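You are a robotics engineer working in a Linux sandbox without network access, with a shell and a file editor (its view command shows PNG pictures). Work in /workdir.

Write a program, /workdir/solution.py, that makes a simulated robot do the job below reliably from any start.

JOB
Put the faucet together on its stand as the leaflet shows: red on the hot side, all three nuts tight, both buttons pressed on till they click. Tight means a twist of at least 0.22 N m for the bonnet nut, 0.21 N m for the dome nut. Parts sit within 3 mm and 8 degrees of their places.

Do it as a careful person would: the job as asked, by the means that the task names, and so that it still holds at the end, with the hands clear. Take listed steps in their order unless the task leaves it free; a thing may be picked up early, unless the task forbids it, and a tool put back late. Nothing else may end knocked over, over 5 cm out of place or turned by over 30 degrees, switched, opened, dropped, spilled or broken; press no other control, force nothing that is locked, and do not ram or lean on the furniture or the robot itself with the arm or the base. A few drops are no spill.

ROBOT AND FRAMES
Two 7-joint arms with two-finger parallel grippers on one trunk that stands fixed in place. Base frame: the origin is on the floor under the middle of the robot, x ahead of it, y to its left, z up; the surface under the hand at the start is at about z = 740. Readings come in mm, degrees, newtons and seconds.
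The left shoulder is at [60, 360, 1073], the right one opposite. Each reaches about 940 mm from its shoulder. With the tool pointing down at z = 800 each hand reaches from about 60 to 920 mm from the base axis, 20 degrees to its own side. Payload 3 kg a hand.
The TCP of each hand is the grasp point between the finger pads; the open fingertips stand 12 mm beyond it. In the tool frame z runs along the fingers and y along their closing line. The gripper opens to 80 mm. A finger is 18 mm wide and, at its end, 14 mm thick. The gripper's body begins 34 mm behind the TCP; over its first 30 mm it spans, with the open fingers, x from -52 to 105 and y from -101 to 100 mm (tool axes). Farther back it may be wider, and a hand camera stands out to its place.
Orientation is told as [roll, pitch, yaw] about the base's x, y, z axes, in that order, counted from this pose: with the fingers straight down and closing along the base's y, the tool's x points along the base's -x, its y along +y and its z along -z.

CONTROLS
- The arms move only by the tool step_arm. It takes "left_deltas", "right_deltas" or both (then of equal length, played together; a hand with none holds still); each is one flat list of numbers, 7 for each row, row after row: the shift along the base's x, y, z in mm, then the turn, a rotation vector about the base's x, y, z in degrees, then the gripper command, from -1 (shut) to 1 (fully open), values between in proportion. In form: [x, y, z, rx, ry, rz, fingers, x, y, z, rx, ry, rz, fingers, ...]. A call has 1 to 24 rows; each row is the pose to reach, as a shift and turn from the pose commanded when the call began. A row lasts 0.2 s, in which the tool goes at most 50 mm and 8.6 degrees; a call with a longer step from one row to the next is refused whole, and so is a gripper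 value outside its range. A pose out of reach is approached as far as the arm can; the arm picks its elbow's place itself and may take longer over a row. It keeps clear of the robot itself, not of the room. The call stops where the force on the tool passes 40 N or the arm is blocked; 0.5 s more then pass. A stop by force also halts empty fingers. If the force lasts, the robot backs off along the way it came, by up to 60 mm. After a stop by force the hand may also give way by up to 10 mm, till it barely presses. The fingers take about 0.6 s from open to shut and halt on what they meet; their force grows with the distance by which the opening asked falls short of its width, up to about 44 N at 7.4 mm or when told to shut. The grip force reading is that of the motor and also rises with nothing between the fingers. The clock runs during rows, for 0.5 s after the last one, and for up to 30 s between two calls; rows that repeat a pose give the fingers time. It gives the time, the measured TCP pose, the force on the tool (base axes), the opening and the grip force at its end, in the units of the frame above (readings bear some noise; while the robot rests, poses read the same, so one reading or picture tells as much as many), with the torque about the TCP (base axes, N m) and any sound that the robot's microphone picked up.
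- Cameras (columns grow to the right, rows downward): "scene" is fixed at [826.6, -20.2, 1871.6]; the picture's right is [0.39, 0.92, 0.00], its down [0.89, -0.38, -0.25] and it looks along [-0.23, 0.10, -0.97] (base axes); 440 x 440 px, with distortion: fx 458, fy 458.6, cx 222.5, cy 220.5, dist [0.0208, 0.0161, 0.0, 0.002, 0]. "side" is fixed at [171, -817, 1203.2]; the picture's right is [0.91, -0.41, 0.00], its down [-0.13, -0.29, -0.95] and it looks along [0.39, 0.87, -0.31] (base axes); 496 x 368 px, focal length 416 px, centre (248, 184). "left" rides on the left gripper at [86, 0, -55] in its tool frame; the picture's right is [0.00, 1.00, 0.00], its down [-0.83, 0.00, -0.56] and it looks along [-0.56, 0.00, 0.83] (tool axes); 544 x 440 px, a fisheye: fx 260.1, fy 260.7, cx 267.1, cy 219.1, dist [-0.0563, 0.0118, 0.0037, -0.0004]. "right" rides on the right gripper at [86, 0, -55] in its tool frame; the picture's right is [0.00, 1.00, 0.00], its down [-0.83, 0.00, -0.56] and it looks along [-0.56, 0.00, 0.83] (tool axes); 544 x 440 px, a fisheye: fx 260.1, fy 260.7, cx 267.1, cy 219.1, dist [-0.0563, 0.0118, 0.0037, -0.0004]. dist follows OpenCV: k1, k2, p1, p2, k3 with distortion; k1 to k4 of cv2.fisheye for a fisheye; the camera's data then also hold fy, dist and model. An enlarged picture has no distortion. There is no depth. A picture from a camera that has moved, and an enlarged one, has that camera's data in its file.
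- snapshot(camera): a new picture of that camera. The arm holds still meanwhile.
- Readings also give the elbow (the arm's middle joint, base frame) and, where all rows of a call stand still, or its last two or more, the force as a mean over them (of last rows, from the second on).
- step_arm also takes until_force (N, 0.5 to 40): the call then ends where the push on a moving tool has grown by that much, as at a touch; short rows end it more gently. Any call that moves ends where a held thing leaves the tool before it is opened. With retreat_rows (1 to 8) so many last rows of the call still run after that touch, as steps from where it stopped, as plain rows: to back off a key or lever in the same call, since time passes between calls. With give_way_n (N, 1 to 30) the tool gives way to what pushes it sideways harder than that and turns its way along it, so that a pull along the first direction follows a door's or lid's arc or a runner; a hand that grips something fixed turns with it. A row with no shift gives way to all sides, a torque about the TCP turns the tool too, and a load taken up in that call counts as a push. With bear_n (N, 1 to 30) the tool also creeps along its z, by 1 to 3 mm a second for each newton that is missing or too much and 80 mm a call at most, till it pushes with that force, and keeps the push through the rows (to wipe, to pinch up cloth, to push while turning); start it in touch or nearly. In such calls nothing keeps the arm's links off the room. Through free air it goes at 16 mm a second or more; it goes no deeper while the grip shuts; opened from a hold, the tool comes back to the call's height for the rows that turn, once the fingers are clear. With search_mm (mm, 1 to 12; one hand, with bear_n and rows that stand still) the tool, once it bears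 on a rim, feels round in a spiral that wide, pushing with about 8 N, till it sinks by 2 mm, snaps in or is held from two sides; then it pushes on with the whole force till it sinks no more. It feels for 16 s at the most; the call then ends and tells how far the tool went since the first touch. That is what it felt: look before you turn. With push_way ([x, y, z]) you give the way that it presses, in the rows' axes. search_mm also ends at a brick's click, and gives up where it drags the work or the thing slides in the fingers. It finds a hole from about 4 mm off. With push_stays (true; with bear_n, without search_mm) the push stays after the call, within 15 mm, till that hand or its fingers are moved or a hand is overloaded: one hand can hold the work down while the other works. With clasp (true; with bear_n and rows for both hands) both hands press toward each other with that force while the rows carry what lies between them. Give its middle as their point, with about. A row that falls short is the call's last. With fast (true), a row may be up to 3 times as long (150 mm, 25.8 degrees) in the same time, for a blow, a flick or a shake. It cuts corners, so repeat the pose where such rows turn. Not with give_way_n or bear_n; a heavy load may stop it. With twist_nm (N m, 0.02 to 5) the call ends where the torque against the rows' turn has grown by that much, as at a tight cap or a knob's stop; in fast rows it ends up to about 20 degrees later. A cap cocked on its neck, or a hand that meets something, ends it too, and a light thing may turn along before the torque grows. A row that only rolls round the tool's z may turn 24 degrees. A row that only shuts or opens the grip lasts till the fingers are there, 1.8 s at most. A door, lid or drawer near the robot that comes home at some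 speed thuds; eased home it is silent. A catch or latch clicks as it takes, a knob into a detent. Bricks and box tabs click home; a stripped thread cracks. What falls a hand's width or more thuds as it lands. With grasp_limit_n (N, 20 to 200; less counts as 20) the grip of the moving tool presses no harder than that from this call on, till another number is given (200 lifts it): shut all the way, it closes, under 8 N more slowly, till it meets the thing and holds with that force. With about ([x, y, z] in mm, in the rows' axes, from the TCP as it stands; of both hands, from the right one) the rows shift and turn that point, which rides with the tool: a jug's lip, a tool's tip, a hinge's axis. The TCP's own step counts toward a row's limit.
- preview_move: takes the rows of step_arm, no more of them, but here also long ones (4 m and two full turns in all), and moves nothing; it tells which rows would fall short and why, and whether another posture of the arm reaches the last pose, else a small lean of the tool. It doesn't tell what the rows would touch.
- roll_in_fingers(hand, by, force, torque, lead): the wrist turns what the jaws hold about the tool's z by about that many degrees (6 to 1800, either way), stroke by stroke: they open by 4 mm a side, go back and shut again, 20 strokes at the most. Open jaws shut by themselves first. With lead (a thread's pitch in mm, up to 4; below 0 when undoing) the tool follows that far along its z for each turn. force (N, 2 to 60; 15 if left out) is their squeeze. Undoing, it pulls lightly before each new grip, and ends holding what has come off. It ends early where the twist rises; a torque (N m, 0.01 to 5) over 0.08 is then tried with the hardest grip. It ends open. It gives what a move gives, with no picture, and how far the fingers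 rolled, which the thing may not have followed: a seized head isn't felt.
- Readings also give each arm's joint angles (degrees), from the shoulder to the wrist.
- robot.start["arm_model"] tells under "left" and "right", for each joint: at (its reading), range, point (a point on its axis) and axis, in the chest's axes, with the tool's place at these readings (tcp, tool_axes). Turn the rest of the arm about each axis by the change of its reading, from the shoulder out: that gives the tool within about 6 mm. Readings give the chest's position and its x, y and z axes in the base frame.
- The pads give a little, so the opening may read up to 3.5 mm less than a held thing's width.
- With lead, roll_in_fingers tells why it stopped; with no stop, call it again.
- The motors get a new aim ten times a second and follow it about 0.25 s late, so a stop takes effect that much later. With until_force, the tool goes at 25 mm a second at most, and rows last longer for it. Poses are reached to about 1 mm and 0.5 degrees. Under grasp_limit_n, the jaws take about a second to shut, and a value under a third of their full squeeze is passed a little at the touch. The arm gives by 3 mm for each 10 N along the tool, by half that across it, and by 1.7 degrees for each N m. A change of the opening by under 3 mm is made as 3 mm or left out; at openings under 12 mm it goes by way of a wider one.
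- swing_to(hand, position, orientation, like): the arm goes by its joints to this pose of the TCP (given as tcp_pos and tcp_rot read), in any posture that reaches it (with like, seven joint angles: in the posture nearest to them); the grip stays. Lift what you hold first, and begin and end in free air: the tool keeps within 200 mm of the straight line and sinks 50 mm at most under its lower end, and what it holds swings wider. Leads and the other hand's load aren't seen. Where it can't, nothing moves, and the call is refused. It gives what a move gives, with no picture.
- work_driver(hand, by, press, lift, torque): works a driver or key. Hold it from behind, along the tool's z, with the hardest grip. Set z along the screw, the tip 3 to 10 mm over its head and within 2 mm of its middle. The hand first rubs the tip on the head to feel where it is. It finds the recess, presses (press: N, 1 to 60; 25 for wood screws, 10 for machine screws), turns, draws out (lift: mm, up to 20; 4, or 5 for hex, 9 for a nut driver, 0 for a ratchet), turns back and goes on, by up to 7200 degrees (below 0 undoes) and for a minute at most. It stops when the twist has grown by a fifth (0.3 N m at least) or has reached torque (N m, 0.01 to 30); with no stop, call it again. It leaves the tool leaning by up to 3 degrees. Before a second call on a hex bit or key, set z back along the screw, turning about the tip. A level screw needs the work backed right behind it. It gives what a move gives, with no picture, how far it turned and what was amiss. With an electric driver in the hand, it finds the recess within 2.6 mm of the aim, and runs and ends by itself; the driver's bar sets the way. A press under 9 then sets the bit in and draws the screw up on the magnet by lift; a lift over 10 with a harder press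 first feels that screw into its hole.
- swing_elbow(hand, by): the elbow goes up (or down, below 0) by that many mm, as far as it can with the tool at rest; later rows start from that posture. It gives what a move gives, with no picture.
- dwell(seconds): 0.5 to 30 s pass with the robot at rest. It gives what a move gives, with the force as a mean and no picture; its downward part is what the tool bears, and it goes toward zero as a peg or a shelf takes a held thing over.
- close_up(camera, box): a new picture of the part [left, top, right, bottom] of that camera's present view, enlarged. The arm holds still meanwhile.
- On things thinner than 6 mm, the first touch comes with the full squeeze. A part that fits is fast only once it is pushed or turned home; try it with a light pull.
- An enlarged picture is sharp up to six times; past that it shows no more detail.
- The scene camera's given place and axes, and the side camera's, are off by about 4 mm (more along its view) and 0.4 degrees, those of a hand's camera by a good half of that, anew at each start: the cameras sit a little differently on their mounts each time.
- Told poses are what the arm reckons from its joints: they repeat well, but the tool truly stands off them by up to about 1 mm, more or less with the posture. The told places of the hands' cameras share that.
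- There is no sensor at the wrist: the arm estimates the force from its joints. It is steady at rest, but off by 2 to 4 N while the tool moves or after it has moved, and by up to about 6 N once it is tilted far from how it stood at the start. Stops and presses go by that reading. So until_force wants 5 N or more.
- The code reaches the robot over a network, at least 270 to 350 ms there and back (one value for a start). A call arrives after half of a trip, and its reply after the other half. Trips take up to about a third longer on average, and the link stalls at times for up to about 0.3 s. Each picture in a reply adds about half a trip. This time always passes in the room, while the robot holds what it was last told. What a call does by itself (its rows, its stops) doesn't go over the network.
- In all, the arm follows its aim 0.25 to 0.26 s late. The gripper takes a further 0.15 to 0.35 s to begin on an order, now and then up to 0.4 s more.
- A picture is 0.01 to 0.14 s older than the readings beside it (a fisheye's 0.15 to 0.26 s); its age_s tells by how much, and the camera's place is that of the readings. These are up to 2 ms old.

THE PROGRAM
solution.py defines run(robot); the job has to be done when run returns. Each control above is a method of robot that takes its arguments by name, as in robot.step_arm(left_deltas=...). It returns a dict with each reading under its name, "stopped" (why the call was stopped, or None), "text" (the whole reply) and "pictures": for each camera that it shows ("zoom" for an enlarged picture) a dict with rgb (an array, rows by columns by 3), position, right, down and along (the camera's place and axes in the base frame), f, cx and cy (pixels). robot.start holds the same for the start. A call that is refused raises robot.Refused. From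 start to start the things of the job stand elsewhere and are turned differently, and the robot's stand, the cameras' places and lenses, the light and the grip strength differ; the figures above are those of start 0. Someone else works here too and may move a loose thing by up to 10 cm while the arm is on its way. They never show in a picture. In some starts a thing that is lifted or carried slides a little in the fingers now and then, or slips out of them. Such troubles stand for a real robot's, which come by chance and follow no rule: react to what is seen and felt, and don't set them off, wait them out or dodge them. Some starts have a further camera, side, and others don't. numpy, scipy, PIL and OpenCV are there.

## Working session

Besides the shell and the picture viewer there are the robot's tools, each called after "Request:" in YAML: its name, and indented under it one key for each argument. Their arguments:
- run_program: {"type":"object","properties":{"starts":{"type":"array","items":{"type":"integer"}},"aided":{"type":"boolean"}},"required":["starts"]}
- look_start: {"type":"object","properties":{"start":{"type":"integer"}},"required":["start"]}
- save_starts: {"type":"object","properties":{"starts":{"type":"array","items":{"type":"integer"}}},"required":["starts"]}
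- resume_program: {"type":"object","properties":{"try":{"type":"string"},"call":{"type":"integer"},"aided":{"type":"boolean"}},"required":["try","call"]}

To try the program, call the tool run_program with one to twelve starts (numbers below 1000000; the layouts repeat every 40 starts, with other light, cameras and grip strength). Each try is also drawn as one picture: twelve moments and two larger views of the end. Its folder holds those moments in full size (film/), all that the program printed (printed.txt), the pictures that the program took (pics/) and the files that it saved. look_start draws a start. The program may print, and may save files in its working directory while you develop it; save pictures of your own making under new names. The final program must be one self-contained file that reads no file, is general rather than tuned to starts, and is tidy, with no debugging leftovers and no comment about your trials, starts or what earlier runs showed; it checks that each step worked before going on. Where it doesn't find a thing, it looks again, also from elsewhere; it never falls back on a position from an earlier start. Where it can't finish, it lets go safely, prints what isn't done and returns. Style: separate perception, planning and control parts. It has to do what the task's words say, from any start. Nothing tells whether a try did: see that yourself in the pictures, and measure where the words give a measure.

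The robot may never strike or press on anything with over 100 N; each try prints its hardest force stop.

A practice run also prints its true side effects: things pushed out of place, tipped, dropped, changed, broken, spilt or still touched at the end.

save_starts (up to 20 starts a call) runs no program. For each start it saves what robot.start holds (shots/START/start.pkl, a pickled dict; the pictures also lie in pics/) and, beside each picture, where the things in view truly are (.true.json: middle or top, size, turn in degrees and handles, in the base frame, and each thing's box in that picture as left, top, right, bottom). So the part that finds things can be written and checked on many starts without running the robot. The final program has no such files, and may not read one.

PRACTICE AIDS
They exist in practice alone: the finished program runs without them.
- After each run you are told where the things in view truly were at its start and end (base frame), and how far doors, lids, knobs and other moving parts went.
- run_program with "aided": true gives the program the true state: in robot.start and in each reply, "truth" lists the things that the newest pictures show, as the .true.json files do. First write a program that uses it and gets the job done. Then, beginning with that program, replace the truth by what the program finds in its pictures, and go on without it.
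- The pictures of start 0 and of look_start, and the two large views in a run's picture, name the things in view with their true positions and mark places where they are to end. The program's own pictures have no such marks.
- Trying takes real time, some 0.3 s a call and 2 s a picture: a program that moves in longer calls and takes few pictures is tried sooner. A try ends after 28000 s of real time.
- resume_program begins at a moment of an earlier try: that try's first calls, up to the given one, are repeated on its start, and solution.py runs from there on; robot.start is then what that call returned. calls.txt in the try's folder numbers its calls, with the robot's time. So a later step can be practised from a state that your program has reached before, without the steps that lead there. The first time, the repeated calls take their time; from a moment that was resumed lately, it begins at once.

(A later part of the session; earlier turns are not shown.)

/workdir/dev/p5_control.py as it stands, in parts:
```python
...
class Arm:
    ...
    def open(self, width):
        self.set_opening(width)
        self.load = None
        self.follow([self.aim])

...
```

View /workdir/runs/038_start1/film.png

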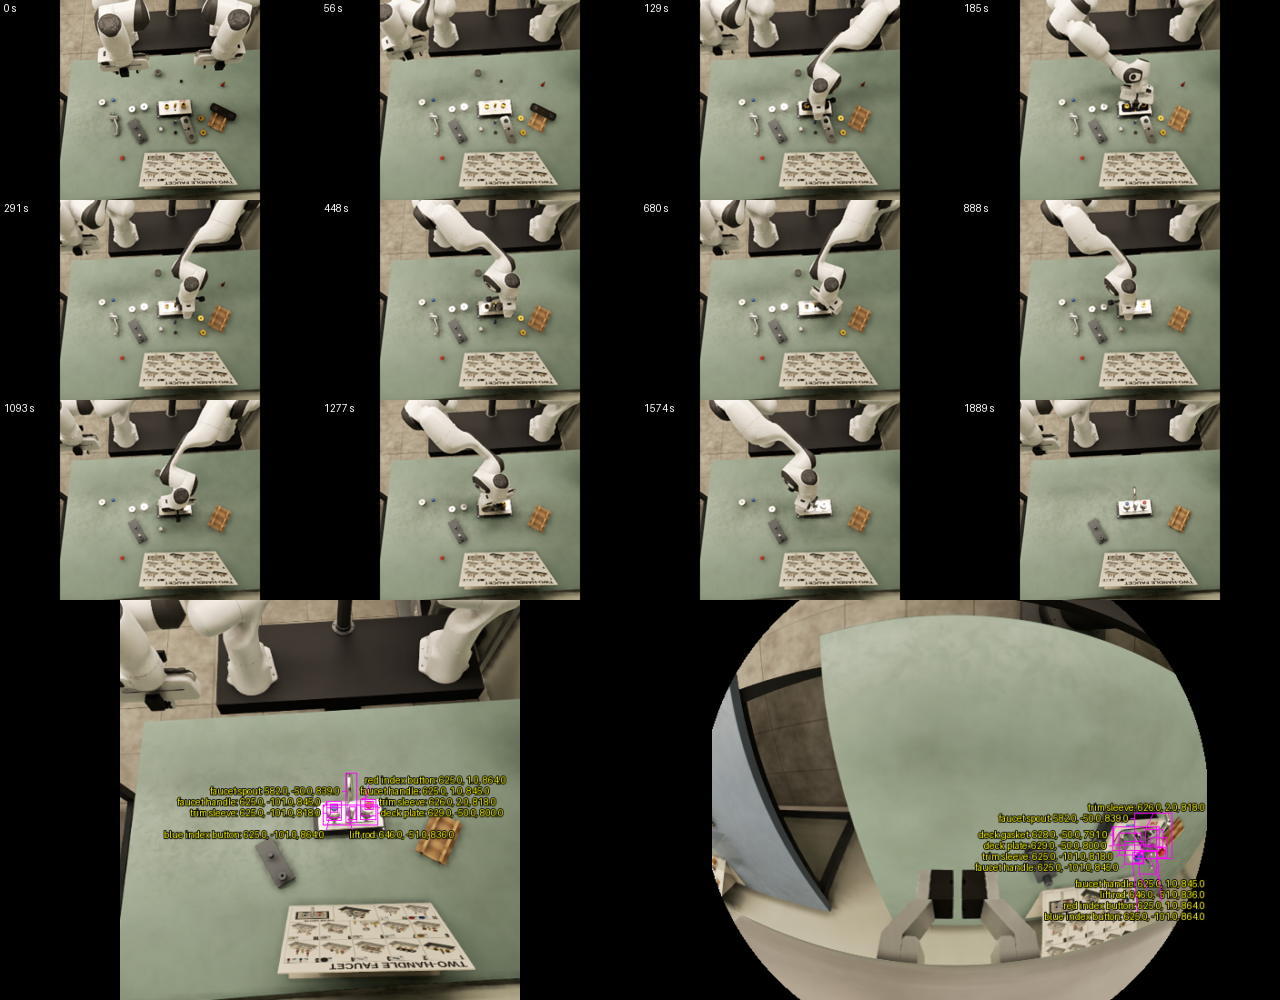

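```bash
cd /workdir/runs/038_start1; ls | head -30; ls pics | wc -l; head -20 calls.txt | cut -c1-200; grep -v "drive\|aligned\|gripped\|checkpoint" printed.txt | cut -c1-170 | head -130
```

```text
calls.txt
ck_step10_808.pkl
ck_step11_839.pkl
ck_step12_874.pkl
ck_step13_909.pkl
ck_step14_939.pkl
ck_step15_996.pkl
ck_step16_1033.pkl
ck_step17_1067.pkl
ck_step1_96.pkl
ck_step2_129.pkl
ck_step3_158.pkl
ck_step4_202.pkl
ck_step5_248.pkl
ck_step6_289.pkl
ck_step7_425.pkl
ck_step8_553.pkl
ck_step9_613.pkl
film
film.png
pics
printed.txt
solution.py
v053.jpg
v056.jpg
v1006.jpg
v1009.jpg
v1043.jpg
v1046.jpg
v108.jpg
284
1 2.9 s step_arm
2 6.2 s step_arm
3 6.7 s close_up
4 9.7 s step_arm
5 10.1 s close_up
6 12.5 s step_arm
7 12.9 s close_up
8 15.0 s step_arm
9 15.4 s close_up
10 19.0 s step_arm
11 20.7 s step_arm
12 21.2 s close_up
13 23.6 s step_arm
14 24.0 s close_up
15 26.6 s step_arm
16 27.0 s close_up
17 29.1 s step_arm
18 29.4 s close_up
19 35.1 s step_arm
20 35.5 s close_up
[30] calibrated right stand@[625.3 -51.2 790. ] y-0.1 t0.0 s0.81 6
[44] calibrated left stand@[624.6 -50.2 790. ] y0.1 t0.0 s0.84 6
[44] survey; missing [] 3
[44] pick gasket@[664.8 253.3 757.8] y-32.6 t0.9 s0.71 left yaw -123 lean 1 cost 5.46
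[53]   in hand gasket@[665.7 254.2 758.3] y-32.7 t0.3 s0.81 shift [0.03 0.05 0.19] free 0.83 err [-0.4 -0.7 -0.2] tilt 0
[56]   in hand gasket@[624.4 -50.8 875.1] y-0.0 t0.2 s0.75 shift [ 0.02 -0.31 -0.07] free 0.75 err [-0.1  0.2  0.6] tilt 0
[59]   sank to 69.33 [0. 0. 0.]
[73]   released at 29.63 clicks 0
[85]   pressed the gasket right 15.05 clicks 0 ERR [  0.8  -1.2 -14.5] tilt 13
[96]   pressed the gasket right -0.15 clicks 0 err [ 0.8 -1.2  0.5] tilt 0
[96] pick deck plate@[760.4  24.2 743.2] y-77.3 t2.1 s0.81 left yaw -167 lean 2 cost 7.98
[108]   in hand deck plate@[760.7  25.5 744.1] y-77.2 t1.9 s0.83 shift [ 0.01 -0.   -0.07] free 0.84 err [-0.3  0.   1. ] tilt 2
[111]   in hand deck plate@[624.3 -50.8 874.8] y0.1 t0.1 s0.77 shift [0.06 0.15 0.87] free 0.82 err [-0.2 -0.8  0.8] tilt 0
[118]   sank to 26.50 [0. 0. 0.]
[118]   released at 26.50 clicks 0
[129]   pressed the deck plate right -0.15 clicks 0 err [-0.2 -1.2 -0. ] tilt 0
[129] pick valve seat@[431.3  13.9 740. ] y-0.0 t0.0 s0.72 left yaw -90 lean 0 cost 5.04
[141]   in hand valve seat@[431.7  14.8 740.4] y0.0 t0.0 s0.49 shift [ 0.01  0.   -0.18] free 0.50 err [-0.4 -0.2  0.4] tilt 0
[144]   in hand valve seat@[624.4   0.5 830.3] y0.5 t0.1 s0.70 shift [-0.14 -0.36  0.26] free 0.81 err [-0.7 -0.5  0.3] tilt 0
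[148]   sank to 25.07 [0. 0. 0.]
[148]   released at 25.07 clicks 0
[158]   pressed the valve seat on the hot side right 0.30 clicks 0 ERR [ 0.3 -1.2 -3. ] tilt 14
[158] pick valve seat@[776.8 -58.7 740. ] y0.0 t0.0 s0.71 right yaw 45 lean 0 cost 7.69
Trouble: the valve seat is not where it was.
[166] TROUBLE 4.06 times; it has an f, cx and cy of its own
[169] pick valve seat@[777.  -58.9 740.9] y-0.0 t0.0 s0.71 right yaw 45 lean 0 cost 7.68
Trouble: the valve seat is not where it was.
[171] TROUBLE 1.35 times; it has an f, cx and cy of its own
[173] pick valve seat@[ 804.9 -116.6  740. ] y0.0 t0.0 s0.75 right yaw 75 lean 0 cost 7.99
[183]   in hand valve seat@[ 805.6 -116.9  740.8] y0.0 t0.0 s0.51 shift [-0.11 -0.85 -0.19] free 0.63 err [ 0.5 -0.9  0.8] tilt 0
[186]   in hand valve seat@[ 625.8 -102.1  830.3] y-14.9 t0.4 s0.48 shift [-0.11 -0.66  0.76] free 0.63 err [ 0.7 -1.   0.3] tilt 1
[193]   sank to 23.81 [0. 0. 0.]
[193]   released at 23.81 clicks 0
[202]   pressed the valve seat on the cold side right 0.40 clicks 0 err [-0.9 -1.2  0. ] tilt 0
[202] pick red cartridge@[479.7 287.4 740. ] y-0.0 t0.0 s0.81 left yaw -60 lean 0 cost 1.64
[213]   in hand red cartridge@[479.5 287.7 740.3] y-0.0 t0.0 s0.90 shift [ 0.03  0.04 -0.08] free 0.93 err [-0.6 -0.3 -0.2] tilt 0
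[216]   in hand red cartridge@[624.5   0.2 831.8] y-30.3 t0.2 s0.69 shift [ 0.01 -0.37 -1.78] free 0.86 err [-0.7 -0.7  1.3] tilt 0
[227]   sank to 26.21 [0. 0. 0.]
[237]   released at 12.81 clicks 0
[248]   pressed the cartridge on the hot side right -0.10 clicks 0 err [ 0.3 -1.2  0.5] tilt 0
[248] pick blue cartridge@[714.  -55.6 740. ] y-0.0 t0.0 s0.80 right yaw 30 lean 0 cost 2.21
[258]   in hand blue cartridge@[714.6 -56.  740.8] y0.0 t0.0 s0.89 shift [-0.06 -1.08  0.01] free 0.92 err [ 0.5 -1.   0.3] tilt 0
[261]   in hand blue cartridge@[ 624.8 -102.5  829.2] y30.4 t0.2 s0.90 shift [0.02 0.3  0.19] free 0.83 err [ 0.7 -1.5  0.7] tilt 0
[269]   sank to 24.16 [0. 0. 0.]
[277]   released at 13.86 clicks 0
[289]   pressed the cartridge on the cold side right 0.10 clicks 0 err [ 0.1 -1.2  0.5] tilt 0
[289] pick bonnet nut@[699.4 107.3 740. ] y31.1 t0.0 s0.84 left yaw -74 lean 0 cost 3.46
[300]   in hand bonnet nut@[699.8 108.4 740.8] y31.8 t0.0 s0.92 shift [ 0.    0.05 -0.13] free 0.94 err [-0.2 -0.6  0.8] tilt 0
[303]   in hand bonnet nut@[624.5  -0.5 872.7] y15.8 t0.2 s0.78 shift [-0.13 -0.27  1.19] free 0.85 err [-0.5 -0.5 -0.3] tilt 0
[309]   sank to 25.62 [0. 0. 0.]
[315]   released at 25.62 clicks 0
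[325]   pressed the bonnet nut on the hot side right 4.80 clicks 0 ERR [ 0.4 -1.2 -4.5] tilt 0
[413]   tight 1095.00 of 1152.01 [-0.02 -0.06  0.01  0.07  0.11  0.26  0.4   0.37] -0.03 0.06
[425]   pressed the bonnet nut on the hot side right 0.10 clicks 0 err [ 0.4 -1.2 -0.5] tilt 0
[425] pick bonnet nut@[788.5 108.4 740. ] y9.2 t0.0 s0.74 left yaw -66 lean 0 cost 7.38
[436]   in hand bonnet nut@[788.7 109.3 740.5] y38.7 t0.0 s0.91 shift [ 0.1  -0.03  0.07] free 0.94 err [-0.3 -0.7  0.5] tilt 0
[439]   in hand bonnet nut@[ 624.8 -101.6  872.4] y14.5 t0.3 s0.83 shift [-0.13 -0.07  0.37] free 0.84 err [-0.1 -1.7 -0.6] tilt 0
[445]   sank to 26.13 [0. 0. 0.]
[449]   released at 26.03 clicks 0
[458]   pressed the bonnet nut on the cold side right 4.80 clicks 0 ERR [ 0.2 -1.2 -4.5] tilt 0
[545]   tight 1095.00 of 1151.99 [-0.01 -0.08  0.03  0.02  0.11  0.28  0.31  0.39] -0.06 0.07
[553]   pressed the bonnet nut on the cold side right 0.50 clicks 0 err [ 0.2 -1.2 -0.5] tilt 0
[553] pick spout@[ 658.6 -460.9  756.4] y175.5 t86.5 s0.60 right yaw -176 lean 4 cost 9.64
Trouble: the spout has moved.
[556] TROUBLE 2.66 times; it has an f, cx and cy of its own
[560] pick spout@[ 653.  -461.   749.9] y174.5 t90.6 s0.60 right yaw -177 lean 1 cost 9.41
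[569]   in hand spout@[ 655.2 -460.7  755.5] y174.4 t90.5 s0.71 shift [-0.01  0.41 -1.32] free 0.75 err [-1.9 -2.3 -0.2] tilt 90
[571]   in hand spout@[ 654.6 -461.4  784.5] y174.7 t90.3 s0.71 shift [ 0.   -0.11  0.28] free 0.76 err [-1.6 -1.8 -0.1] tilt 90
[573]   in hand spout@[451.1  -3.6 982.9] y149.8 t45.1 s0.71 shift [ 0.01 -0.49 -0.06] free 0.75 err [-1.9  1.1 -2.2] tilt 45
[575]   offered spout@[451.9  -3.9 983.1] y149.1 t45.1 s0.83 [ 0.2  -1.52  0.49]
[577]   offered spout@[451.9  -3.9 983. ] y149.2 t45.2 s0.79 [ 0.17 -1.57  0.4 ]
[583]   in hand spout@[452.2  -3.2 982. ] y149.2 t45.2 s0.64 shift [0.06 1.24 0.17] free 0.77 err [-1.5  0.9 -1.6] tilt 45
[588]   in hand spout@[623.8 -49.3 873.9] y0.3 t0.3 s0.74 shift [-0.01 -1.43  1.43] free 0.78 err [ 1.7 -0.3 -1.5] tilt 0
[600]   sank to 14.03 [0. 0. 0.]
[604]   released at 13.93 clicks 0
[613]   pressed the spout right 1.00 clicks 0 err [ 2.2 -1.1 -1.9] tilt 2
[613] pick dome nut@[ 749.5 -148.7  740. ] y-0.0 t0.0 s0.67 right yaw 15 lean 0 cost 2.55
[623]   in hand dome nut@[ 749.9 -148.6  740.8] y0.0 t0.0 s0.76 shift [-0.18 -0.99 -0.06] free 0.84 
[626]   in hand dome nut@[624.9 -51.3 875. ] y44.9 t0.2 s0.81 shift [-0.14 -0.03  0.95] free 0.82 
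[628]   sank to 71.62 [0. 0. 0.]
[633]   released at 71.62 clicks 0
[640]   pressed the dome nut right 9.20 clicks 0 
[800]   tight 2197.50 of 2208.00 [-0.05  0.21  0.35  0.16  0.29  0.14  0.21  0.44] -0.04 0.09
[808]   pressed the dome nut right 0.30 clicks 0 
[808] pick trim sleeve@[ 362.6 -140.6  740. ] y0.0 t0.0 s0.87 right yaw 75 lean 0 cost 2.04
[818]   in hand trim sleeve@[ 364.3 -141.2  740.9] y0.0 t0.0 s0.79 shift [-0.08 -0.62 -0.08] free 0.85 err [ 0.3 -1.2  0.9] tilt 0
[821]   in hand trim sleeve@[625.8  -0.3 873. ] y-15.4 t0.2 s0.80 shift [-0.11  0.28  0.78] free 0.89 err [-0.2 -1.3  1. ] tilt 0
[828]   sank to 14.19 [0. 0. 0.]
[832]   released at 13.29 clicks 0
[839]   pressed the trim sleeve on the hot side right 0.10 clicks 0 err [-0.6 -2.2 -0. ] tilt 0
[839] pick trim sleeve@[ 603.4 -244.5  740. ] y-0.0 t0.0 s0.73 right yaw 60 lean 0 cost 2.25
[849]   in hand trim sleeve@[ 605.  -244.9  740.6] y-0.0 t0.0 s0.84 shift [ 0.   -0.81 -0.14] free 0.87 err [-0.1 -0.9  0.6] tilt 0
[852]   in hand trim sleeve@[ 624.9 -101.5  873. ] y30.0 t0.1 s0.82 shift [-0.01  0.2   0.13] free 0.86 err [ 0.8 -0.6 -0. ] tilt 0
[864]   sank to 14.27 [0. 0. 0.]
[867]   released at 14.07 clicks 0
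[874]   pressed the trim sleeve on the cold side right 0.20 clicks 0 err [ 1.2 -1.2  0. ] tilt 0
[874] pick handle@[ 552.  -514.2  740. ] y-7.9 t0.0 s0.88 right yaw 22 lean 0 cost 2.23
[884]   in hand handle@[ 553.2 -515.1  740.7] y36.6 t0.0 s0.91 shift [-0.13 -1.19  0.05] free 0.94 err [ 0.2 -1.1  0.7] tilt 0
[887]   in hand handle@[624.5   0.3 872. ] y104.5 t0.2 s0.78 shift [0.04 0.62 0.8 ] free 0.82 err [0.4 0.3 0. ] tilt 0
[896]   sank to 43.73 [0. 0. 0.]
[902]   released at 42.63 clicks 0
[909]   pressed the handle on the hot side right 0.30 clicks 0 err [ 0.4 -1.2 -0. ] tilt 0
[909] pick handle@[ 612.  -322.2  740. ] y24.3 t0.0 s0.83 right yaw 54 lean 0 cost 2.19
[919]   in hand handle@[ 613.4 -322.2  740.8] y69.8 t0.0 s0.87 shift [-0.12 -0.8  -0.3 ] free 0.85 err [ 0.4 -1.2  0.8] tilt 0
[922]   in hand handle@[ 625.4 -102.6  873.6] y75.2 t0.2 s0.76 shift [-0.05 -0.09  0.45] free 0.83 err [ 0.4 -0.6  0.6] tilt 0
[928]   sank to 44.32 [0. 0. 0.]
[932]   released at 43.22 clicks 0
[939]   pressed the handle on the cold side right 0.10 clicks 0 err [ 0.2 -1.2  0. ] tilt 0
[939] pick red button@[ 902.1 -386.4  740. ] y0.0 t0.0 s0.65 right yaw -0 lean 28 cost 6.47
[949]   in hand red button@[ 904.  -386.7  740.8] y-0.0 t0.0 s0.78 shift [-0.05 -0.56  0.19] free 0.80 err [ 0.9 -0.7  0.3] tilt 0
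[951]   in hand red button@[ 903.4 -386.7  770. ] y-0.0 t0.0 s0.90 shift [-0.08 -0.3  -0.77] free 0.72 err [ 0.3 -0.7  0.5] tilt 0
[951] set down at [390.02   0.03 740.  ]
[954]   in hand red button@[390.5   0.6 799.6] y60.3 t0.1 s0.88 shift [0.05 0.11 1.56] free 0.90 err [1.4 0.5 0.1] tilt 0
[960] pick red button@[390.   0. 740.] y60.0 t0.0 s0.00 left yaw -90 lean 0 cost 3.28
[971]   in hand red button@[389.6   0.3 740.6] y60.0 t0.0 s0.91 shift [0.04 0.3  0.25] free 0.92 err [-0.5  0.2  0.1] tilt 0
[974]   in hand red button@[624.2   0.6 873.9] y60.0 t0.0 s0.88 shift [-0.03 -0.38 -0.83] free 0.88 err [-0.8  0.5  1.4] tilt 0
[978]   sank to 70.50 [0. 0. 0.]
[985]   released at 66.60 clicks 1
[996]   pressed the button on the hot side right 0.30 clicks 1 err [ 0.3 -1.2 -0.5] tilt 0
[996] pick blue button@[ 535.3 -448.4  740. ] y0.0 t0.0 s0.60 right yaw 30 lean 0 cost 3.19
[1006]   in hand blue button@[ 536.8 -449.4  741. ] y0.0 t0.0 s0.92 shift [-0.09 -0.66  0.11] free 0.93 err [-0.3 -1.4  0.5] tilt 0
[1009]   in hand blue button@[ 625.5 -102.3  873.3] y30.0 t0.1 s0.89 shift [-0.1   0.55 -0.26] free 0.90 err [ 0.4 -1.4  0.8] tilt 0
[1016]   sank to 70.52 [0. 0. 0.]
[1023]   released at 65.82 clicks 2
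[1033]   pressed the button on the cold side right 0.10 clicks 2 err [ 0.1 -1.2 -0.5] tilt 0
[1033] pick lift rod@[ 799.2 -267.7  752. ] y28.0 t0.0 s0.00 right yaw 58 lean 0 cost 2.60
[1043]   in hand lift rod@[ 803.6 -266.8  752.3] y28.0 t2.3 s0.45 shift [-0.01 -1.79 -0.25] free 0.62 err [2.3 0.3 0.2] tilt 1
[1046]   in hand lift rod@[646.5 -52.  832.2] y-29.5 t0.3 s0.73 shift [ 0.01 -0.39  0.01] free 0.76 ERR [ 2.7 -0.9 -1.8] tilt 1
[1053]   sank to -11.38 [0. 0. 0.]
[1061]   released at -13.18 clicks 2
```

```bash
cd /workdir/runs/038_start1; python - <<'E'
import re
T={0:0.0}
for l in open('calls.txt'):
    p=l.split(); T[int(p[0])]=float(p[1])
last=0; acc={}
for l in open('printed.txt'):
    m=re.match(r'\[(\d+)\]\s+(\w+)',l)
    if m and m[2] not in('drive','checkpoint','in'):
        n=int(m[1]); a=acc.setdefault(m[2],[0,0,0]); a[0]+=T[n]-T[last]; a[1]+=n-last; a[2]+=1; last=n
for k,v in acc.items(): print(k,round(v[0]),v[1],v[2])
print([(n,round(T[n]-T[n-1],1)) for n in range(875,910)])
print([(n,round(T[n]-T[n-1],1)) for n in range(326,350)])
E
ls -la --time-style=full-iso pics | head -5; ls -la --time-style=full-iso ck_step1_* ck_step17*; nproc
```

```text
calibrated 77 44 2
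survey 0 0 1
pick 32 18 21
gripped 293 173 19
aligned 158 107 17
sank 149 81 17
released 119 90 17
pressed 384 194 21
TROUBLE 18 13 3
tight 638 335 3
offered 12 9 2
set 2 3 1
[(875, 3.8), (876, 0.5), (877, 0.6), (878, 1.9), (879, 0.4), (880, 1.5), (881, 2.3), (882, 0.4), (883, 1.9), (884, 0.3), (885, 1.5), (886, 4.3), (887, 0.4), (888, 1.5), (889, 1.3), (890, 1.5), (891, 2.4), (892, 2.3), (893, 2.3), (894, 1.1), (895, 1.1), (896, 1.1), (897, 1.2), (898, 1.3), (899, 1.3), (900, 1.2), (901, 1.2), (902, 1.1), (903, 1.8), (904, 1.5), (905, 2.0), (906, 1.9), (907, 2.4), (908, 1.5), (909, 1.3)]
[(326, 4.2), (327, 4.0), (328, 3.6), (329, 2.1), (330, 1.6), (331, 2.1), (332, 2.0), (333, 1.5), (334, 3.4), (335, 1.8), (336, 2.1), (337, 2.1), (338, 1.4), (339, 3.3), (340, 1.6), (341, 2.1), (342, 2.2), (343, 1.8), (344, 3.3), (345, 1.7), (346, 2.1), (347, 2.1), (348, 1.8), (349, 3.3)]
total 56428
drwxr-xr-x 2 agent agent  12288 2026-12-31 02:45:52.271333814 +0000 .
drwxr-xr-x 4 agent agent   4096 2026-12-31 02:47:28.808366198 +0000 ..
-rw-r--r-- 1 agent agent    272 1970-01-01 00:00:00.000000000 +0000 000_left.json
-rw-r--r-- 1 agent agent 314864 1970-01-01 00:00:00.000000000 +0000 000_left.png
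-rw-r--r-- 1 agent agent 7004 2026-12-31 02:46:37.320364316 +0000 ck_step17_1067.pkl
-rw-r--r-- 1 agent agent 7312 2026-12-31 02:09:45.881970011 +0000 ck_step1_96.pkl
2
```

```bash
cd /workdir/runs/038_start1; python - <<'E'
import glob,os,re
T={0:0.0};K={}
for l in open('calls.txt'):
    p=l.split(); T[int(p[0])]=float(p[1]); K[int(p[0])]=p[3]
c=sorted((int(f.split('_')[-1][:-4]),os.path.getmtime(f),f) for f in glob.glob('ck_*'))
for (a,ta,_),(b,tb,f) in zip(c,c[1:]): print(f,b-a,'pics',sum(K[i]=='close_up' for i in range(a+1,b+1)),'robot',round(T[b]-T[a]),'real',round(tb-ta))
E
ps aux --sort=-%cpu | head -5 | cut -c1-200
```

```text
ck_step2_129.pkl 33 pics 5 robot 73 real 84
ck_step3_158.pkl 29 pics 6 robot 56 real 48
ck_step4_202.pkl 44 pics 11 robot 63 real 61
ck_step5_248.pkl 46 pics 6 robot 72 real 87
ck_step6_289.pkl 41 pics 6 robot 59 real 68
ck_step7_425.pkl 136 pics 6 robot 256 real 318
ck_step8_553.pkl 128 pics 6 robot 243 real 319
ck_step9_613.pkl 60 pics 12 robot 105 real 138
ck_step10_808.pkl 195 pics 6 robot 356 real 437
ck_step11_839.pkl 31 pics 6 robot 52 real 90
ck_step12_874.pkl 35 pics 6 robot 56 real 85
ck_step13_909.pkl 35 pics 6 robot 54 real 114
ck_step14_939.pkl 30 pics 6 robot 48 real 93
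ck_step15_996.pkl 57 pics 13 robot 93 real 131
ck_step16_1033.pkl 37 pics 6 robot 54 real 70
ck_step17_1067.pkl 34 pics 6 robot 52 real 69
USER       PID %CPU %MEM    VSZ   RSS TTY      STAT START   TIME COMMAND
root         1  0.2  0.3  65508 13340 ?        S<Ll Dec30   1:04 /process_api --firecracker-init --addr 0.0.0.0:2024 --max-ws-buffer-size 32768 --block-local-connections --log-vsock-port 5002 --contro
root      2246  0.2  0.0      0     0 ?        I    Dec30   0:39 [kdamond.0]
root      4509  0.0  0.0      0     0 ?        I    01:18   0:01 [kworker/1:2-cgroup_pidlist_destroy]
```

Request:
run_program:
  starts: [2,3,6]
  aided: true

```text
start 2: the program ran to its end; ended at 1762 s after 1047 calls; force stops 0; side effects: none; picture: runs/039_start2/film.png
truly, at the start (base frame, mm): deck gasket middle [662.0, 230.0, 759.0], turned -103.0 degrees; deck plate middle [457.0, 115.0, 747.0], turned -105.0 degrees; valve seat middle [631.0, 62.0, 745.0], turned 39.0 degrees; red cartridge middle [696.0, 95.0, 770.0], turned 44.0 degrees; trim sleeve middle [823.0, -388.0, 755.0], turned 76.0 degrees; faucet handle middle [579.0, -272.0, 752.0], turned -112.0 degrees; valve seat middle [436.0, -37.0, 745.0], turned -73.0 degrees; blue cartridge middle [711.0, 20.0, 770.0], turned -24.0 degrees; trim sleeve middle [669.0, -563.0, 755.0], turned -35.0 degrees; faucet handle middle [479.0, -308.0, 752.0], turned 157.0 degrees; faucet spout middle [460.0, -180.0, 753.0], turned 134.0 degrees; lift rod middle [803.0, -289.0, 810.0], turned -90.0 degrees; bonnet nut middle [515.0, -59.0, 748.0], turned -51.0 degrees; red index button middle [831.0, -105.0, 745.0], turned -48.0 degrees; bonnet nut middle [388.0, 179.0, 748.0], turned 55.0 degrees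; blue index button middle [615.0, -482.0, 745.0], turned -90.0 degrees
truly, at the end (base frame, mm): deck gasket middle [629.0, -100.0, 791.0], turned -90.0 degrees; deck plate middle [629.0, -101.0, 800.0], turned -90.0 degrees; valve seat middle [625.0, -151.0, 799.0], turned -7.0 degrees; red cartridge middle [626.0, -49.0, 833.0], turned 30.0 degrees; trim sleeve middle [626.0, -151.0, 818.0], turned 121.0 degrees; faucet handle middle [625.0, -151.0, 845.0], turned -106.0 degrees; valve seat middle [625.0, -49.0, 799.0], turned -100.0 degrees; blue cartridge middle [626.0, -151.0, 833.0], turned -42.0 degrees; trim sleeve middle [626.0, -48.0, 818.0], turned -5.0 degrees; faucet handle middle [626.0, -48.0, 845.0], turned 165.0 degrees; faucet spout middle [582.0, -100.0, 839.0], turned -91.0 degrees; lift rod middle [649.0, -102.0, 836.0], turned -135.0 degrees; bonnet nut middle [625.0, -151.0, 820.0], turned 29.0 degrees; red index button middle [626.0, -49.0, 864.0], turned -17.0 degrees; bonnet nut middle [625.0, -49.0, 820.0], turned 43.0 degrees; blue index button middle [626.0, -151.0, 864.0], turned -60.0 degrees
on@[390.   0. 740.] y60.0 t0.0 s0.00 right yaw 90 lean 0 cost 3.25
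[936]   gripped 20.60 41.0
[937]   in hand red button@[390.7  -1.1 740.3] y60.0 t0.0 s0.94 shift [-0.04 -0.1   0.39] free 0.94 err [ 0.6 -0.2  0.8] tilt 0
[940]   in hand red button@[626.5 -48.6 873.2] y29.8 t0.4 s0.93 shift [-0.09 -0.08 -0.2 ] free 0.94 err [0.4 0.4 0.7] tilt 0
[941]   aligned 0 [-0.15 -0.15 -0.2 ] [ 0.09  0.05 -0.18]
[949]     drive [0.35 0.15 0.5 ] [-2.3 -0.1 10.5]
[950]   sank to 69.70 [0. 0. 0.]
[958]     drive [0.05 0.55 0.6 ] [-4.   2.8 31.6]
[959]   released at 67.10 clicks 1
[968]     drive [ 0.05 -0.03  4.  ] [-13.1  -5.2  32.9]
[970]   pressed the button on the hot side right 0.20 clicks 1 err [-0.4 -0.1 -0.5] tilt 0
[970] checkpoint step15
[970] pick blue button@[ 614.3 -483.2  740. ] y0.0 t0.0 s0.47 right yaw 30 lean 0 cost 3.27
[979]   gripped 20.60 41.4
[980]   in hand blue button@[ 615.3 -481.2  740.3] y-0.0 t0.0 s0.95 shift [ 0.04 -0.12 -0.  ] free 0.95 err [ 0.2 -0.2 -0.2] tilt 0
[983]   in hand blue button@[ 626.1 -151.3  872.9] y30.3 t0.3 s0.95 shift [ 0.   -0.21 -0.57] free 0.95 err [1.  0.6 0.4] tilt 0
[986]   aligned 2 [ 0.03 -0.01  0.14] [ 0.15 -0.26  0.02]
[991]     drive [ 0.03 -0.01  0.84] [-2.1  1.8  9.8]
[992]   sank to 70.04 [0. 0. 0.]
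[999]     drive [0.33 0.59 0.24] [-6.   4.9 31.9]
[1000]   released at 66.64 clicks 2
[1008]     drive [1.01 0.47 4.  ] [-2.5 -2.1  4.8]
[1009]   pressed the button on the cold side right -0.00 clicks 2 err [-0.3 -0.1 -0.5] tilt 0
[1009] checkpoint step16
[1009] pick lift rod@[ 806.4 -291.7  752. ] y0.2 t0.0 s0.00 right yaw 45 lean 0 cost 2.76
Trouble: the lift rod has moved.
[1014] TROUBLE 2.03 times; it has an f, cx and cy of its own
[1017] pick lift rod@[ 808.6 -287.1  752. ] y0.2 t3.0 s0.00 right yaw 45 lean 3 cost 2.53
[1026]   gripped 13.90 40.8
[1027]   in hand lift rod@[ 809.6 -286.1  752.1] y0.2 t3.7 s0.68 shift [-0.03  0.25 -0.07] free 0.71 ERR [ 2.9  2.  -0.1] tilt 2
[1030]   in hand lift rod@[647.6 -99.4 831.7] y-45.2 t0.3 s0.67 shift [-0.02  0.38 -0.5 ] free 0.73 err [ 2.6  0.4 -0.3] tilt 1
[1031]   aligned 0 [0.3  0.47 0.62] [-0.17 -0.11 -0.08]
[1036]     drive [-0.1  -0.13  0.02] [-0.5  1.6 -1.4]
[1036]   sank to -10.98 [0. 0. 0.]
[1038]     drive [ 0.9  -0.23  2.12] [-1.   1.7 -0.3]
[1038]   released at -11.88 clicks 2
[1044]     drive [ 0.28 -0.36  4.  ] [-0.8  0.7 -1.4]
[1044]   pressed the lift rod right -0.00 clicks 2 err [ 0.6 -0.   0. ] tilt 1
[1044] checkpoint step17
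UNDONE [] clock 1761.4

start 3: the program ran to its end; ended at 1887 s after 1110 calls; force stops 0; side effects: none; picture: runs/039_start3/film.png
truly, at the start (base frame, mm): deck gasket middle [736.0, 280.0, 759.0], turned -98.0 degrees; deck plate middle [578.0, 390.0, 747.0], turned -97.0 degrees; valve seat middle [716.0, 158.0, 745.0], turned 117.0 degrees; red cartridge middle [785.0, -47.0, 770.0], turned 16.0 degrees; trim sleeve middle [873.0, -466.0, 755.0], turned 156.0 degrees; faucet handle middle [708.0, -354.0, 752.0], turned 104.0 degrees; valve seat middle [608.0, 210.0, 745.0], turned -91.0 degrees; blue cartridge middle [532.0, 221.0, 770.0], turned -99.0 degrees; trim sleeve middle [739.0, 24.0, 755.0], turned 65.0 degrees; faucet handle middle [505.0, -409.0, 752.0], turned 135.0 degrees; faucet spout middle [455.0, -51.0, 753.0], turned 178.0 degrees; lift rod middle [827.0, -191.0, 810.0], turned -87.0 degrees; bonnet nut middle [557.0, 277.0, 748.0], turned 108.0 degrees; red index button middle [719.0, -127.0, 745.0], turned -63.0 degrees; bonnet nut middle [541.0, 60.0, 748.0], turned 97.0 degrees; blue index button middle [438.0, -125.0, 745.0], turned -144.0 degrees
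truly, at the end (base frame, mm): deck gasket middle [629.0, 0.0, 791.0], turned -90.0 degrees; deck plate middle [628.0, -1.0, 800.0], turned -90.0 degrees; valve seat middle [624.0, -51.0, 799.0], turned 135.0 degrees; red cartridge middle [626.0, 51.0, 833.0], turned 33.0 degrees; trim sleeve middle [625.0, -51.0, 818.0], turned -144.0 degrees; faucet handle middle [626.0, -51.0, 845.0], turned 120.0 degrees; valve seat middle [624.0, 50.0, 799.0], turned -90.0 degrees; blue cartridge middle [626.0, -51.0, 833.0], turned -126.0 degrees; trim sleeve middle [626.0, 52.0, 818.0], turned 125.0 degrees; faucet handle middle [626.0, 51.0, 845.0], turned -180.0 degrees; faucet spout middle [582.0, 0.0, 839.0], turned -91.0 degrees; lift rod middle [650.0, 0.0, 836.0], turned -123.0 degrees; bonnet nut middle [625.0, 51.0, 820.0], turned 74.0 degrees; red index button middle [626.0, 51.0, 864.0], turned -78.0 degrees; bonnet nut middle [625.0, -51.0, 820.0], turned 180.0 degrees; blue index button middle [626.0, -51.0, 864.0], turned -157.0 degrees
] [ 0.1   0.03 -0.05]
[994]     drive [0.4  0.18 0.42] [-2.  -1.4 -0.5]
[994]   sank to 69.42 [0. 0. 0.]
[1002]     drive [0.   0.38 0.12] [-4.7 -2.2 24.4]
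[1003]   released at 66.52 clicks 1
[1012]     drive [1.93 0.71 4.  ] [-2.1 -0.1  3.9]
[1013]   pressed the button on the hot side right 0.00 clicks 1 err [-0.1 -1.7 -0.5] tilt 0
[1013] checkpoint step15
[1013] pick blue button@[ 437.9 -125.6  740. ] y0.0 t0.0 s0.62 right yaw 75 lean 0 cost 3.18
[1022]   gripped 20.80 37.0
[1023]   in hand blue button@[ 438.4 -125.7  740.2] y-0.0 t0.0 s0.92 shift [ 0.08 -0.22 -0.07] free 0.95 err [ 0.3 -0.7 -0.3] tilt 0
[1026]   in hand blue button@[626.1 -52.7 873.3] y-15.1 t0.2 s0.87 shift [-0.04 -0.3  -0.38] free 0.86 err [-0.  -1.7  0.8] tilt 0
[1030]   aligned 3 [ 0.16 -0.19 -0.27] [-0.05 -0.19  0.05]
[1037]     drive [ 0.06 -0.09  0.43] [0.9 0.2 5.6]
[1038]   sank to 69.73 [0. 0. 0.]
[1045]     drive [0.36 0.51 0.33] [-4.7 -0.1 21.9]
[1046]   released at 66.83 clicks 2
[1055]     drive [ 1.5  -0.09  4.  ] [-2.4  0.7  1.3]
[1057]   pressed the button on the cold side right 0.10 clicks 2 err [-0.4 -1.7 -0.5] tilt 0
[1057] checkpoint step16
[1057] pick lift rod@[ 829.9 -194.2  752. ] y2.9 t0.0 s0.00 right yaw 33 lean 12 cost 3.99
[1066]   gripped 14.00 37.1
[1067]   in hand lift rod@[ 831.4 -194.1  752.3] y2.9 t2.1 s0.52 shift [-0.   -1.9  -0.27] free 0.64 err [ 1.2 -1.7  0.2] tilt 1
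[1070]   in hand lift rod@[647.1  -0.9 832. ] y-30.2 t0.2 s0.55 shift [ 0.01 -0.16 -0.  ] free 0.70 err [ 0.9 -2.1 -0. ] tilt 2
[1075]   aligned 4 [-0.61  0.34  0.38] [ 0.06  0.12 -0.03]
[1076]     drive [ 0.49 -0.16 43.98] [-1.5 -0.6 -0.8]
[1076]   sank to 32.98 [0. 0. 0.]
[1078]   in hand lift rod@[649.2  -2.3 831.9] y-30.0 t0.4 s0.52 shift [ 0.01 -0.07 -0.35] free 0.71 err [ 1.7 -2.   0.9] tilt 2
[1083]   aligned 4 [-0.24  0.01  0.02] [ 0.14 -0.27  0.08]
[1084]     drive [ 0.46  0.21 44.42] [-1.6 -0.2 -1.8]
[1084]   sank to 33.42 [1.2 0.  0. ]
[1086]   in hand lift rod@[648.3  -2.2 831.3] y-30.1 t0.0 s0.72 shift [-0.03 -0.06  0.51] free 0.77 ERR [ 3.2 -2.2  0.3] tilt 2
[1091]   aligned 4 [-0.05  0.36  0.12] [ 0.17 -0.14 -0.24]
[1096]     drive [ 0.05  0.06 -0.18] [ 1.   0.6 -3. ]
[1096]   sank to -11.18 [-1.2  0.   0. ]
[1100]     drive [ 0.05 -0.14  2.02] [ 1.2 -0.2  6.8]
[1101]   released at -12.08 clicks 2
[1107]     drive [0.57 0.27 4.  ] [ 1.3  0.  -1.4]
[1107]   pressed the lift rod right -0.00 clicks 2 ERR [-1.3 -2.8  0. ] tilt 4
[1107] checkpoint step17
UNDONE [] clock 1886.9

start 6: the program crashed; ended at 480 s after 275 calls; force stops 0; side effects: none; picture: runs/039_start6/film.png
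truly, at the start (base frame, mm): deck gasket middle [761.0, 311.0, 759.0], turned -119.0 degrees; deck plate middle [407.0, 243.0, 747.0], turned -121.0 degrees; valve seat middle [502.0, 120.0, 745.0], turned 4.0 degrees; red cartridge middle [699.0, 171.0, 770.0], turned -110.0 degrees; trim sleeve middle [748.0, -464.0, 755.0], turned 145.0 degrees; faucet handle middle [509.0, -156.0, 752.0], turned 167.0 degrees; valve seat middle [520.0, -63.0, 745.0], turned 172.0 degrees; blue cartridge middle [517.0, 33.0, 770.0], turned 118.0 degrees; trim sleeve middle [728.0, -348.0, 755.0], turned -42.0 degrees; faucet handle middle [515.0, -266.0, 752.0], turned 164.0 degrees; faucet spout middle [746.0, 59.0, 753.0], turned -44.0 degrees; lift rod middle [761.0, -209.0, 810.0], turned -93.0 degrees; bonnet nut middle [635.0, 297.0, 748.0], turned 139.0 degrees; red index button middle [712.0, -107.0, 745.0], turned 143.0 degrees; bonnet nut middle [352.0, 242.0, 748.0], turned -54.0 degrees; blue index button middle [827.0, -146.0, 745.0], turned 27.0 degrees
truly, at the end (base frame, mm): deck gasket middle [628.0, 1.0, 791.0], turned -90.0 degrees; deck plate middle [629.0, 0.0, 800.0], turned -90.0 degrees; valve seat middle [624.0, 51.0, 799.0], turned 23.0 degrees; red cartridge middle [626.0, 51.0, 833.0], turned -111.0 degrees; trim sleeve middle [748.0, -464.0, 755.0], turned 145.0 degrees; faucet handle middle [509.0, -156.0, 752.0], turned 167.0 degrees; valve seat middle [625.0, -51.0, 799.0], turned -158.0 degrees; blue cartridge middle [517.0, 33.0, 770.0], turned 118.0 degrees; trim sleeve middle [728.0, -348.0, 755.0], turned -42.0 degrees; faucet handle middle [515.0, -266.0, 752.0], turned 164.0 degrees; faucet spout middle [746.0, 59.0, 753.0],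 turned -44.0 degrees; lift rod middle [761.0, -209.0, 810.0], turned -93.0 degrees; bonnet nut middle [635.0, 297.0, 748.0], turned 139.0 degrees; red index button middle [712.0, -107.0, 745.0], turned 143.0 degrees; bonnet nut middle [352.0, 242.0, 748.0], turned -54.0 degrees; blue index button middle [827.0, -146.0, 745.0], turned 27.0 degrees
1.  740. ] y-0.0 t0.0 s0.82 left yaw -60 lean 0 cost 1.99
[188]   gripped 8.20 30.6
[189]   in hand red cartridge@[699.1 171.1 739.8] y0.0 t0.0 s0.91 shift [ 0.05  0.29 -0.16] free 0.94 err [-0.   0.1 -0.7] tilt 0
[192]   in hand red cartridge@[624.7  50.5 830.4] y0.0 t0.0 s0.75 shift [ 0.03  0.04 -0.54] free 0.85 err [-0.4 -0.5 -0.1] tilt 0
[193]   aligned 0 [-0.07  0.12  0.68] [ 0.    0.   -0.12]
[196]     drive [ 0.53 -0.08  1.98] [ 0.1  1.3 11.7]
[197]   sank to 27.38 [0. 0. 0.]
[204]     drive [ 0.73 -0.48  0.48] [-1.7 -1.3 29.6]
[205]   released at 12.68 clicks 0
[217]     drive [1.05 0.96 4.  ] [-0.8  2.7  4.2]
Trouble: the right arm fell short of a pose (out of reach) [-0.6 -4.8  0.8] [ 0.49 -0.9  -0.24].
[220] TROUBLE 
Trouble: the right arm fell short of a pose (out of reach) [-0.35 -5.24  0.4 ] [ 0.49 -1.   -0.24].
[224] TROUBLE 
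Trouble: the right arm fell short of a pose (out of reach) [-0.45 -4.84  0.8 ] [ 0.49 -1.   -0.24].
[228] TROUBLE 
Trouble: the right arm fell short of a pose (out of reach) [-0.45 -5.24  1.  ] [ 0.49 -1.   -0.24].
[232] TROUBLE 
Trouble: the right arm fell short of a pose (out of reach) [-0.35 -5.44  1.2 ] [ 0.49 -1.   -0.24].
[236] TROUBLE 
Trouble: the right arm fell short of a pose (out of reach) [-0.55 -5.64  0.5 ] [ 0.49 -1.   -0.24].
[240] TROUBLE 
Giving up: 6 tries were not enough.
Trouble: the right arm fell short of a pose (out of reach) [-1.2 -5.3  0.6] [-0.8 -0.6 -0.2].
[244] TROUBLE 
Trouble: the right arm fell short of a pose (out of reach) [-0.6 -5.8  0.8] [-0.9 -0.4 -0.2].
[251] TROUBLE 
Trouble: the right arm fell short of a pose (out of reach) [-0.4 -5.5  1. ] [-0.9 -0.4 -0.2].
[258] TROUBLE 
Trouble: the right arm fell short of a pose (out of reach) [-0.7 -5.1  0.8] [-0.9 -0.4 -0.1].
[265] TROUBLE 
Trouble: the right arm fell short of a pose (out of reach) [-1.2 -5.2  1.2] [-0.9 -0.4 -0.1].
[270] TROUBLE 
Trouble: the right arm fell short of a pose (out of reach) [-0.8 -5.2  0.8] [-0.9 -0.4 -0.1].
[275] TROUBLE 
Traceback (most recent call last):
  File "solution.py", line 1860, in run
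    job.attempt(job.withdraw)
    ~~~~~~~~~~~^^^^^^^^^^^^^^
  File "solution.py", line 1736, in attempt
    raise Trouble(f'{MOST_TRIES} tries were not enough')
<run_path>.Trouble: 6 tries were not enough
```

```bash
cd /workdir/runs; for d in 039* 040* 041*; do ls -l --time-style=full-iso $d/ck_* | sort -k7 | sed -n '1p;$p' | cut -c35-; done
```

```text
-12-31 02:53:45.106702801 +0000 039_start2/ck_step1_84.pkl
-12-31 03:30:27.532445296 +0000 039_start2/ck_step17_1044.pkl
-12-31 02:53:54.560380297 +0000 039_start3/ck_step1_86.pkl
-12-31 03:34:04.558423440 +0000 039_start3/ck_step17_1107.pkl
-12-31 02:53:51.204380174 +0000 039_start6/ck_step1_90.pkl
-12-31 02:56:26.886486728 +0000 039_start6/ck_step4_178.pklls: cannot access '040*/ck_*': No such file or directory
ls: cannot access '041*/ck_*': No such file or directory
```

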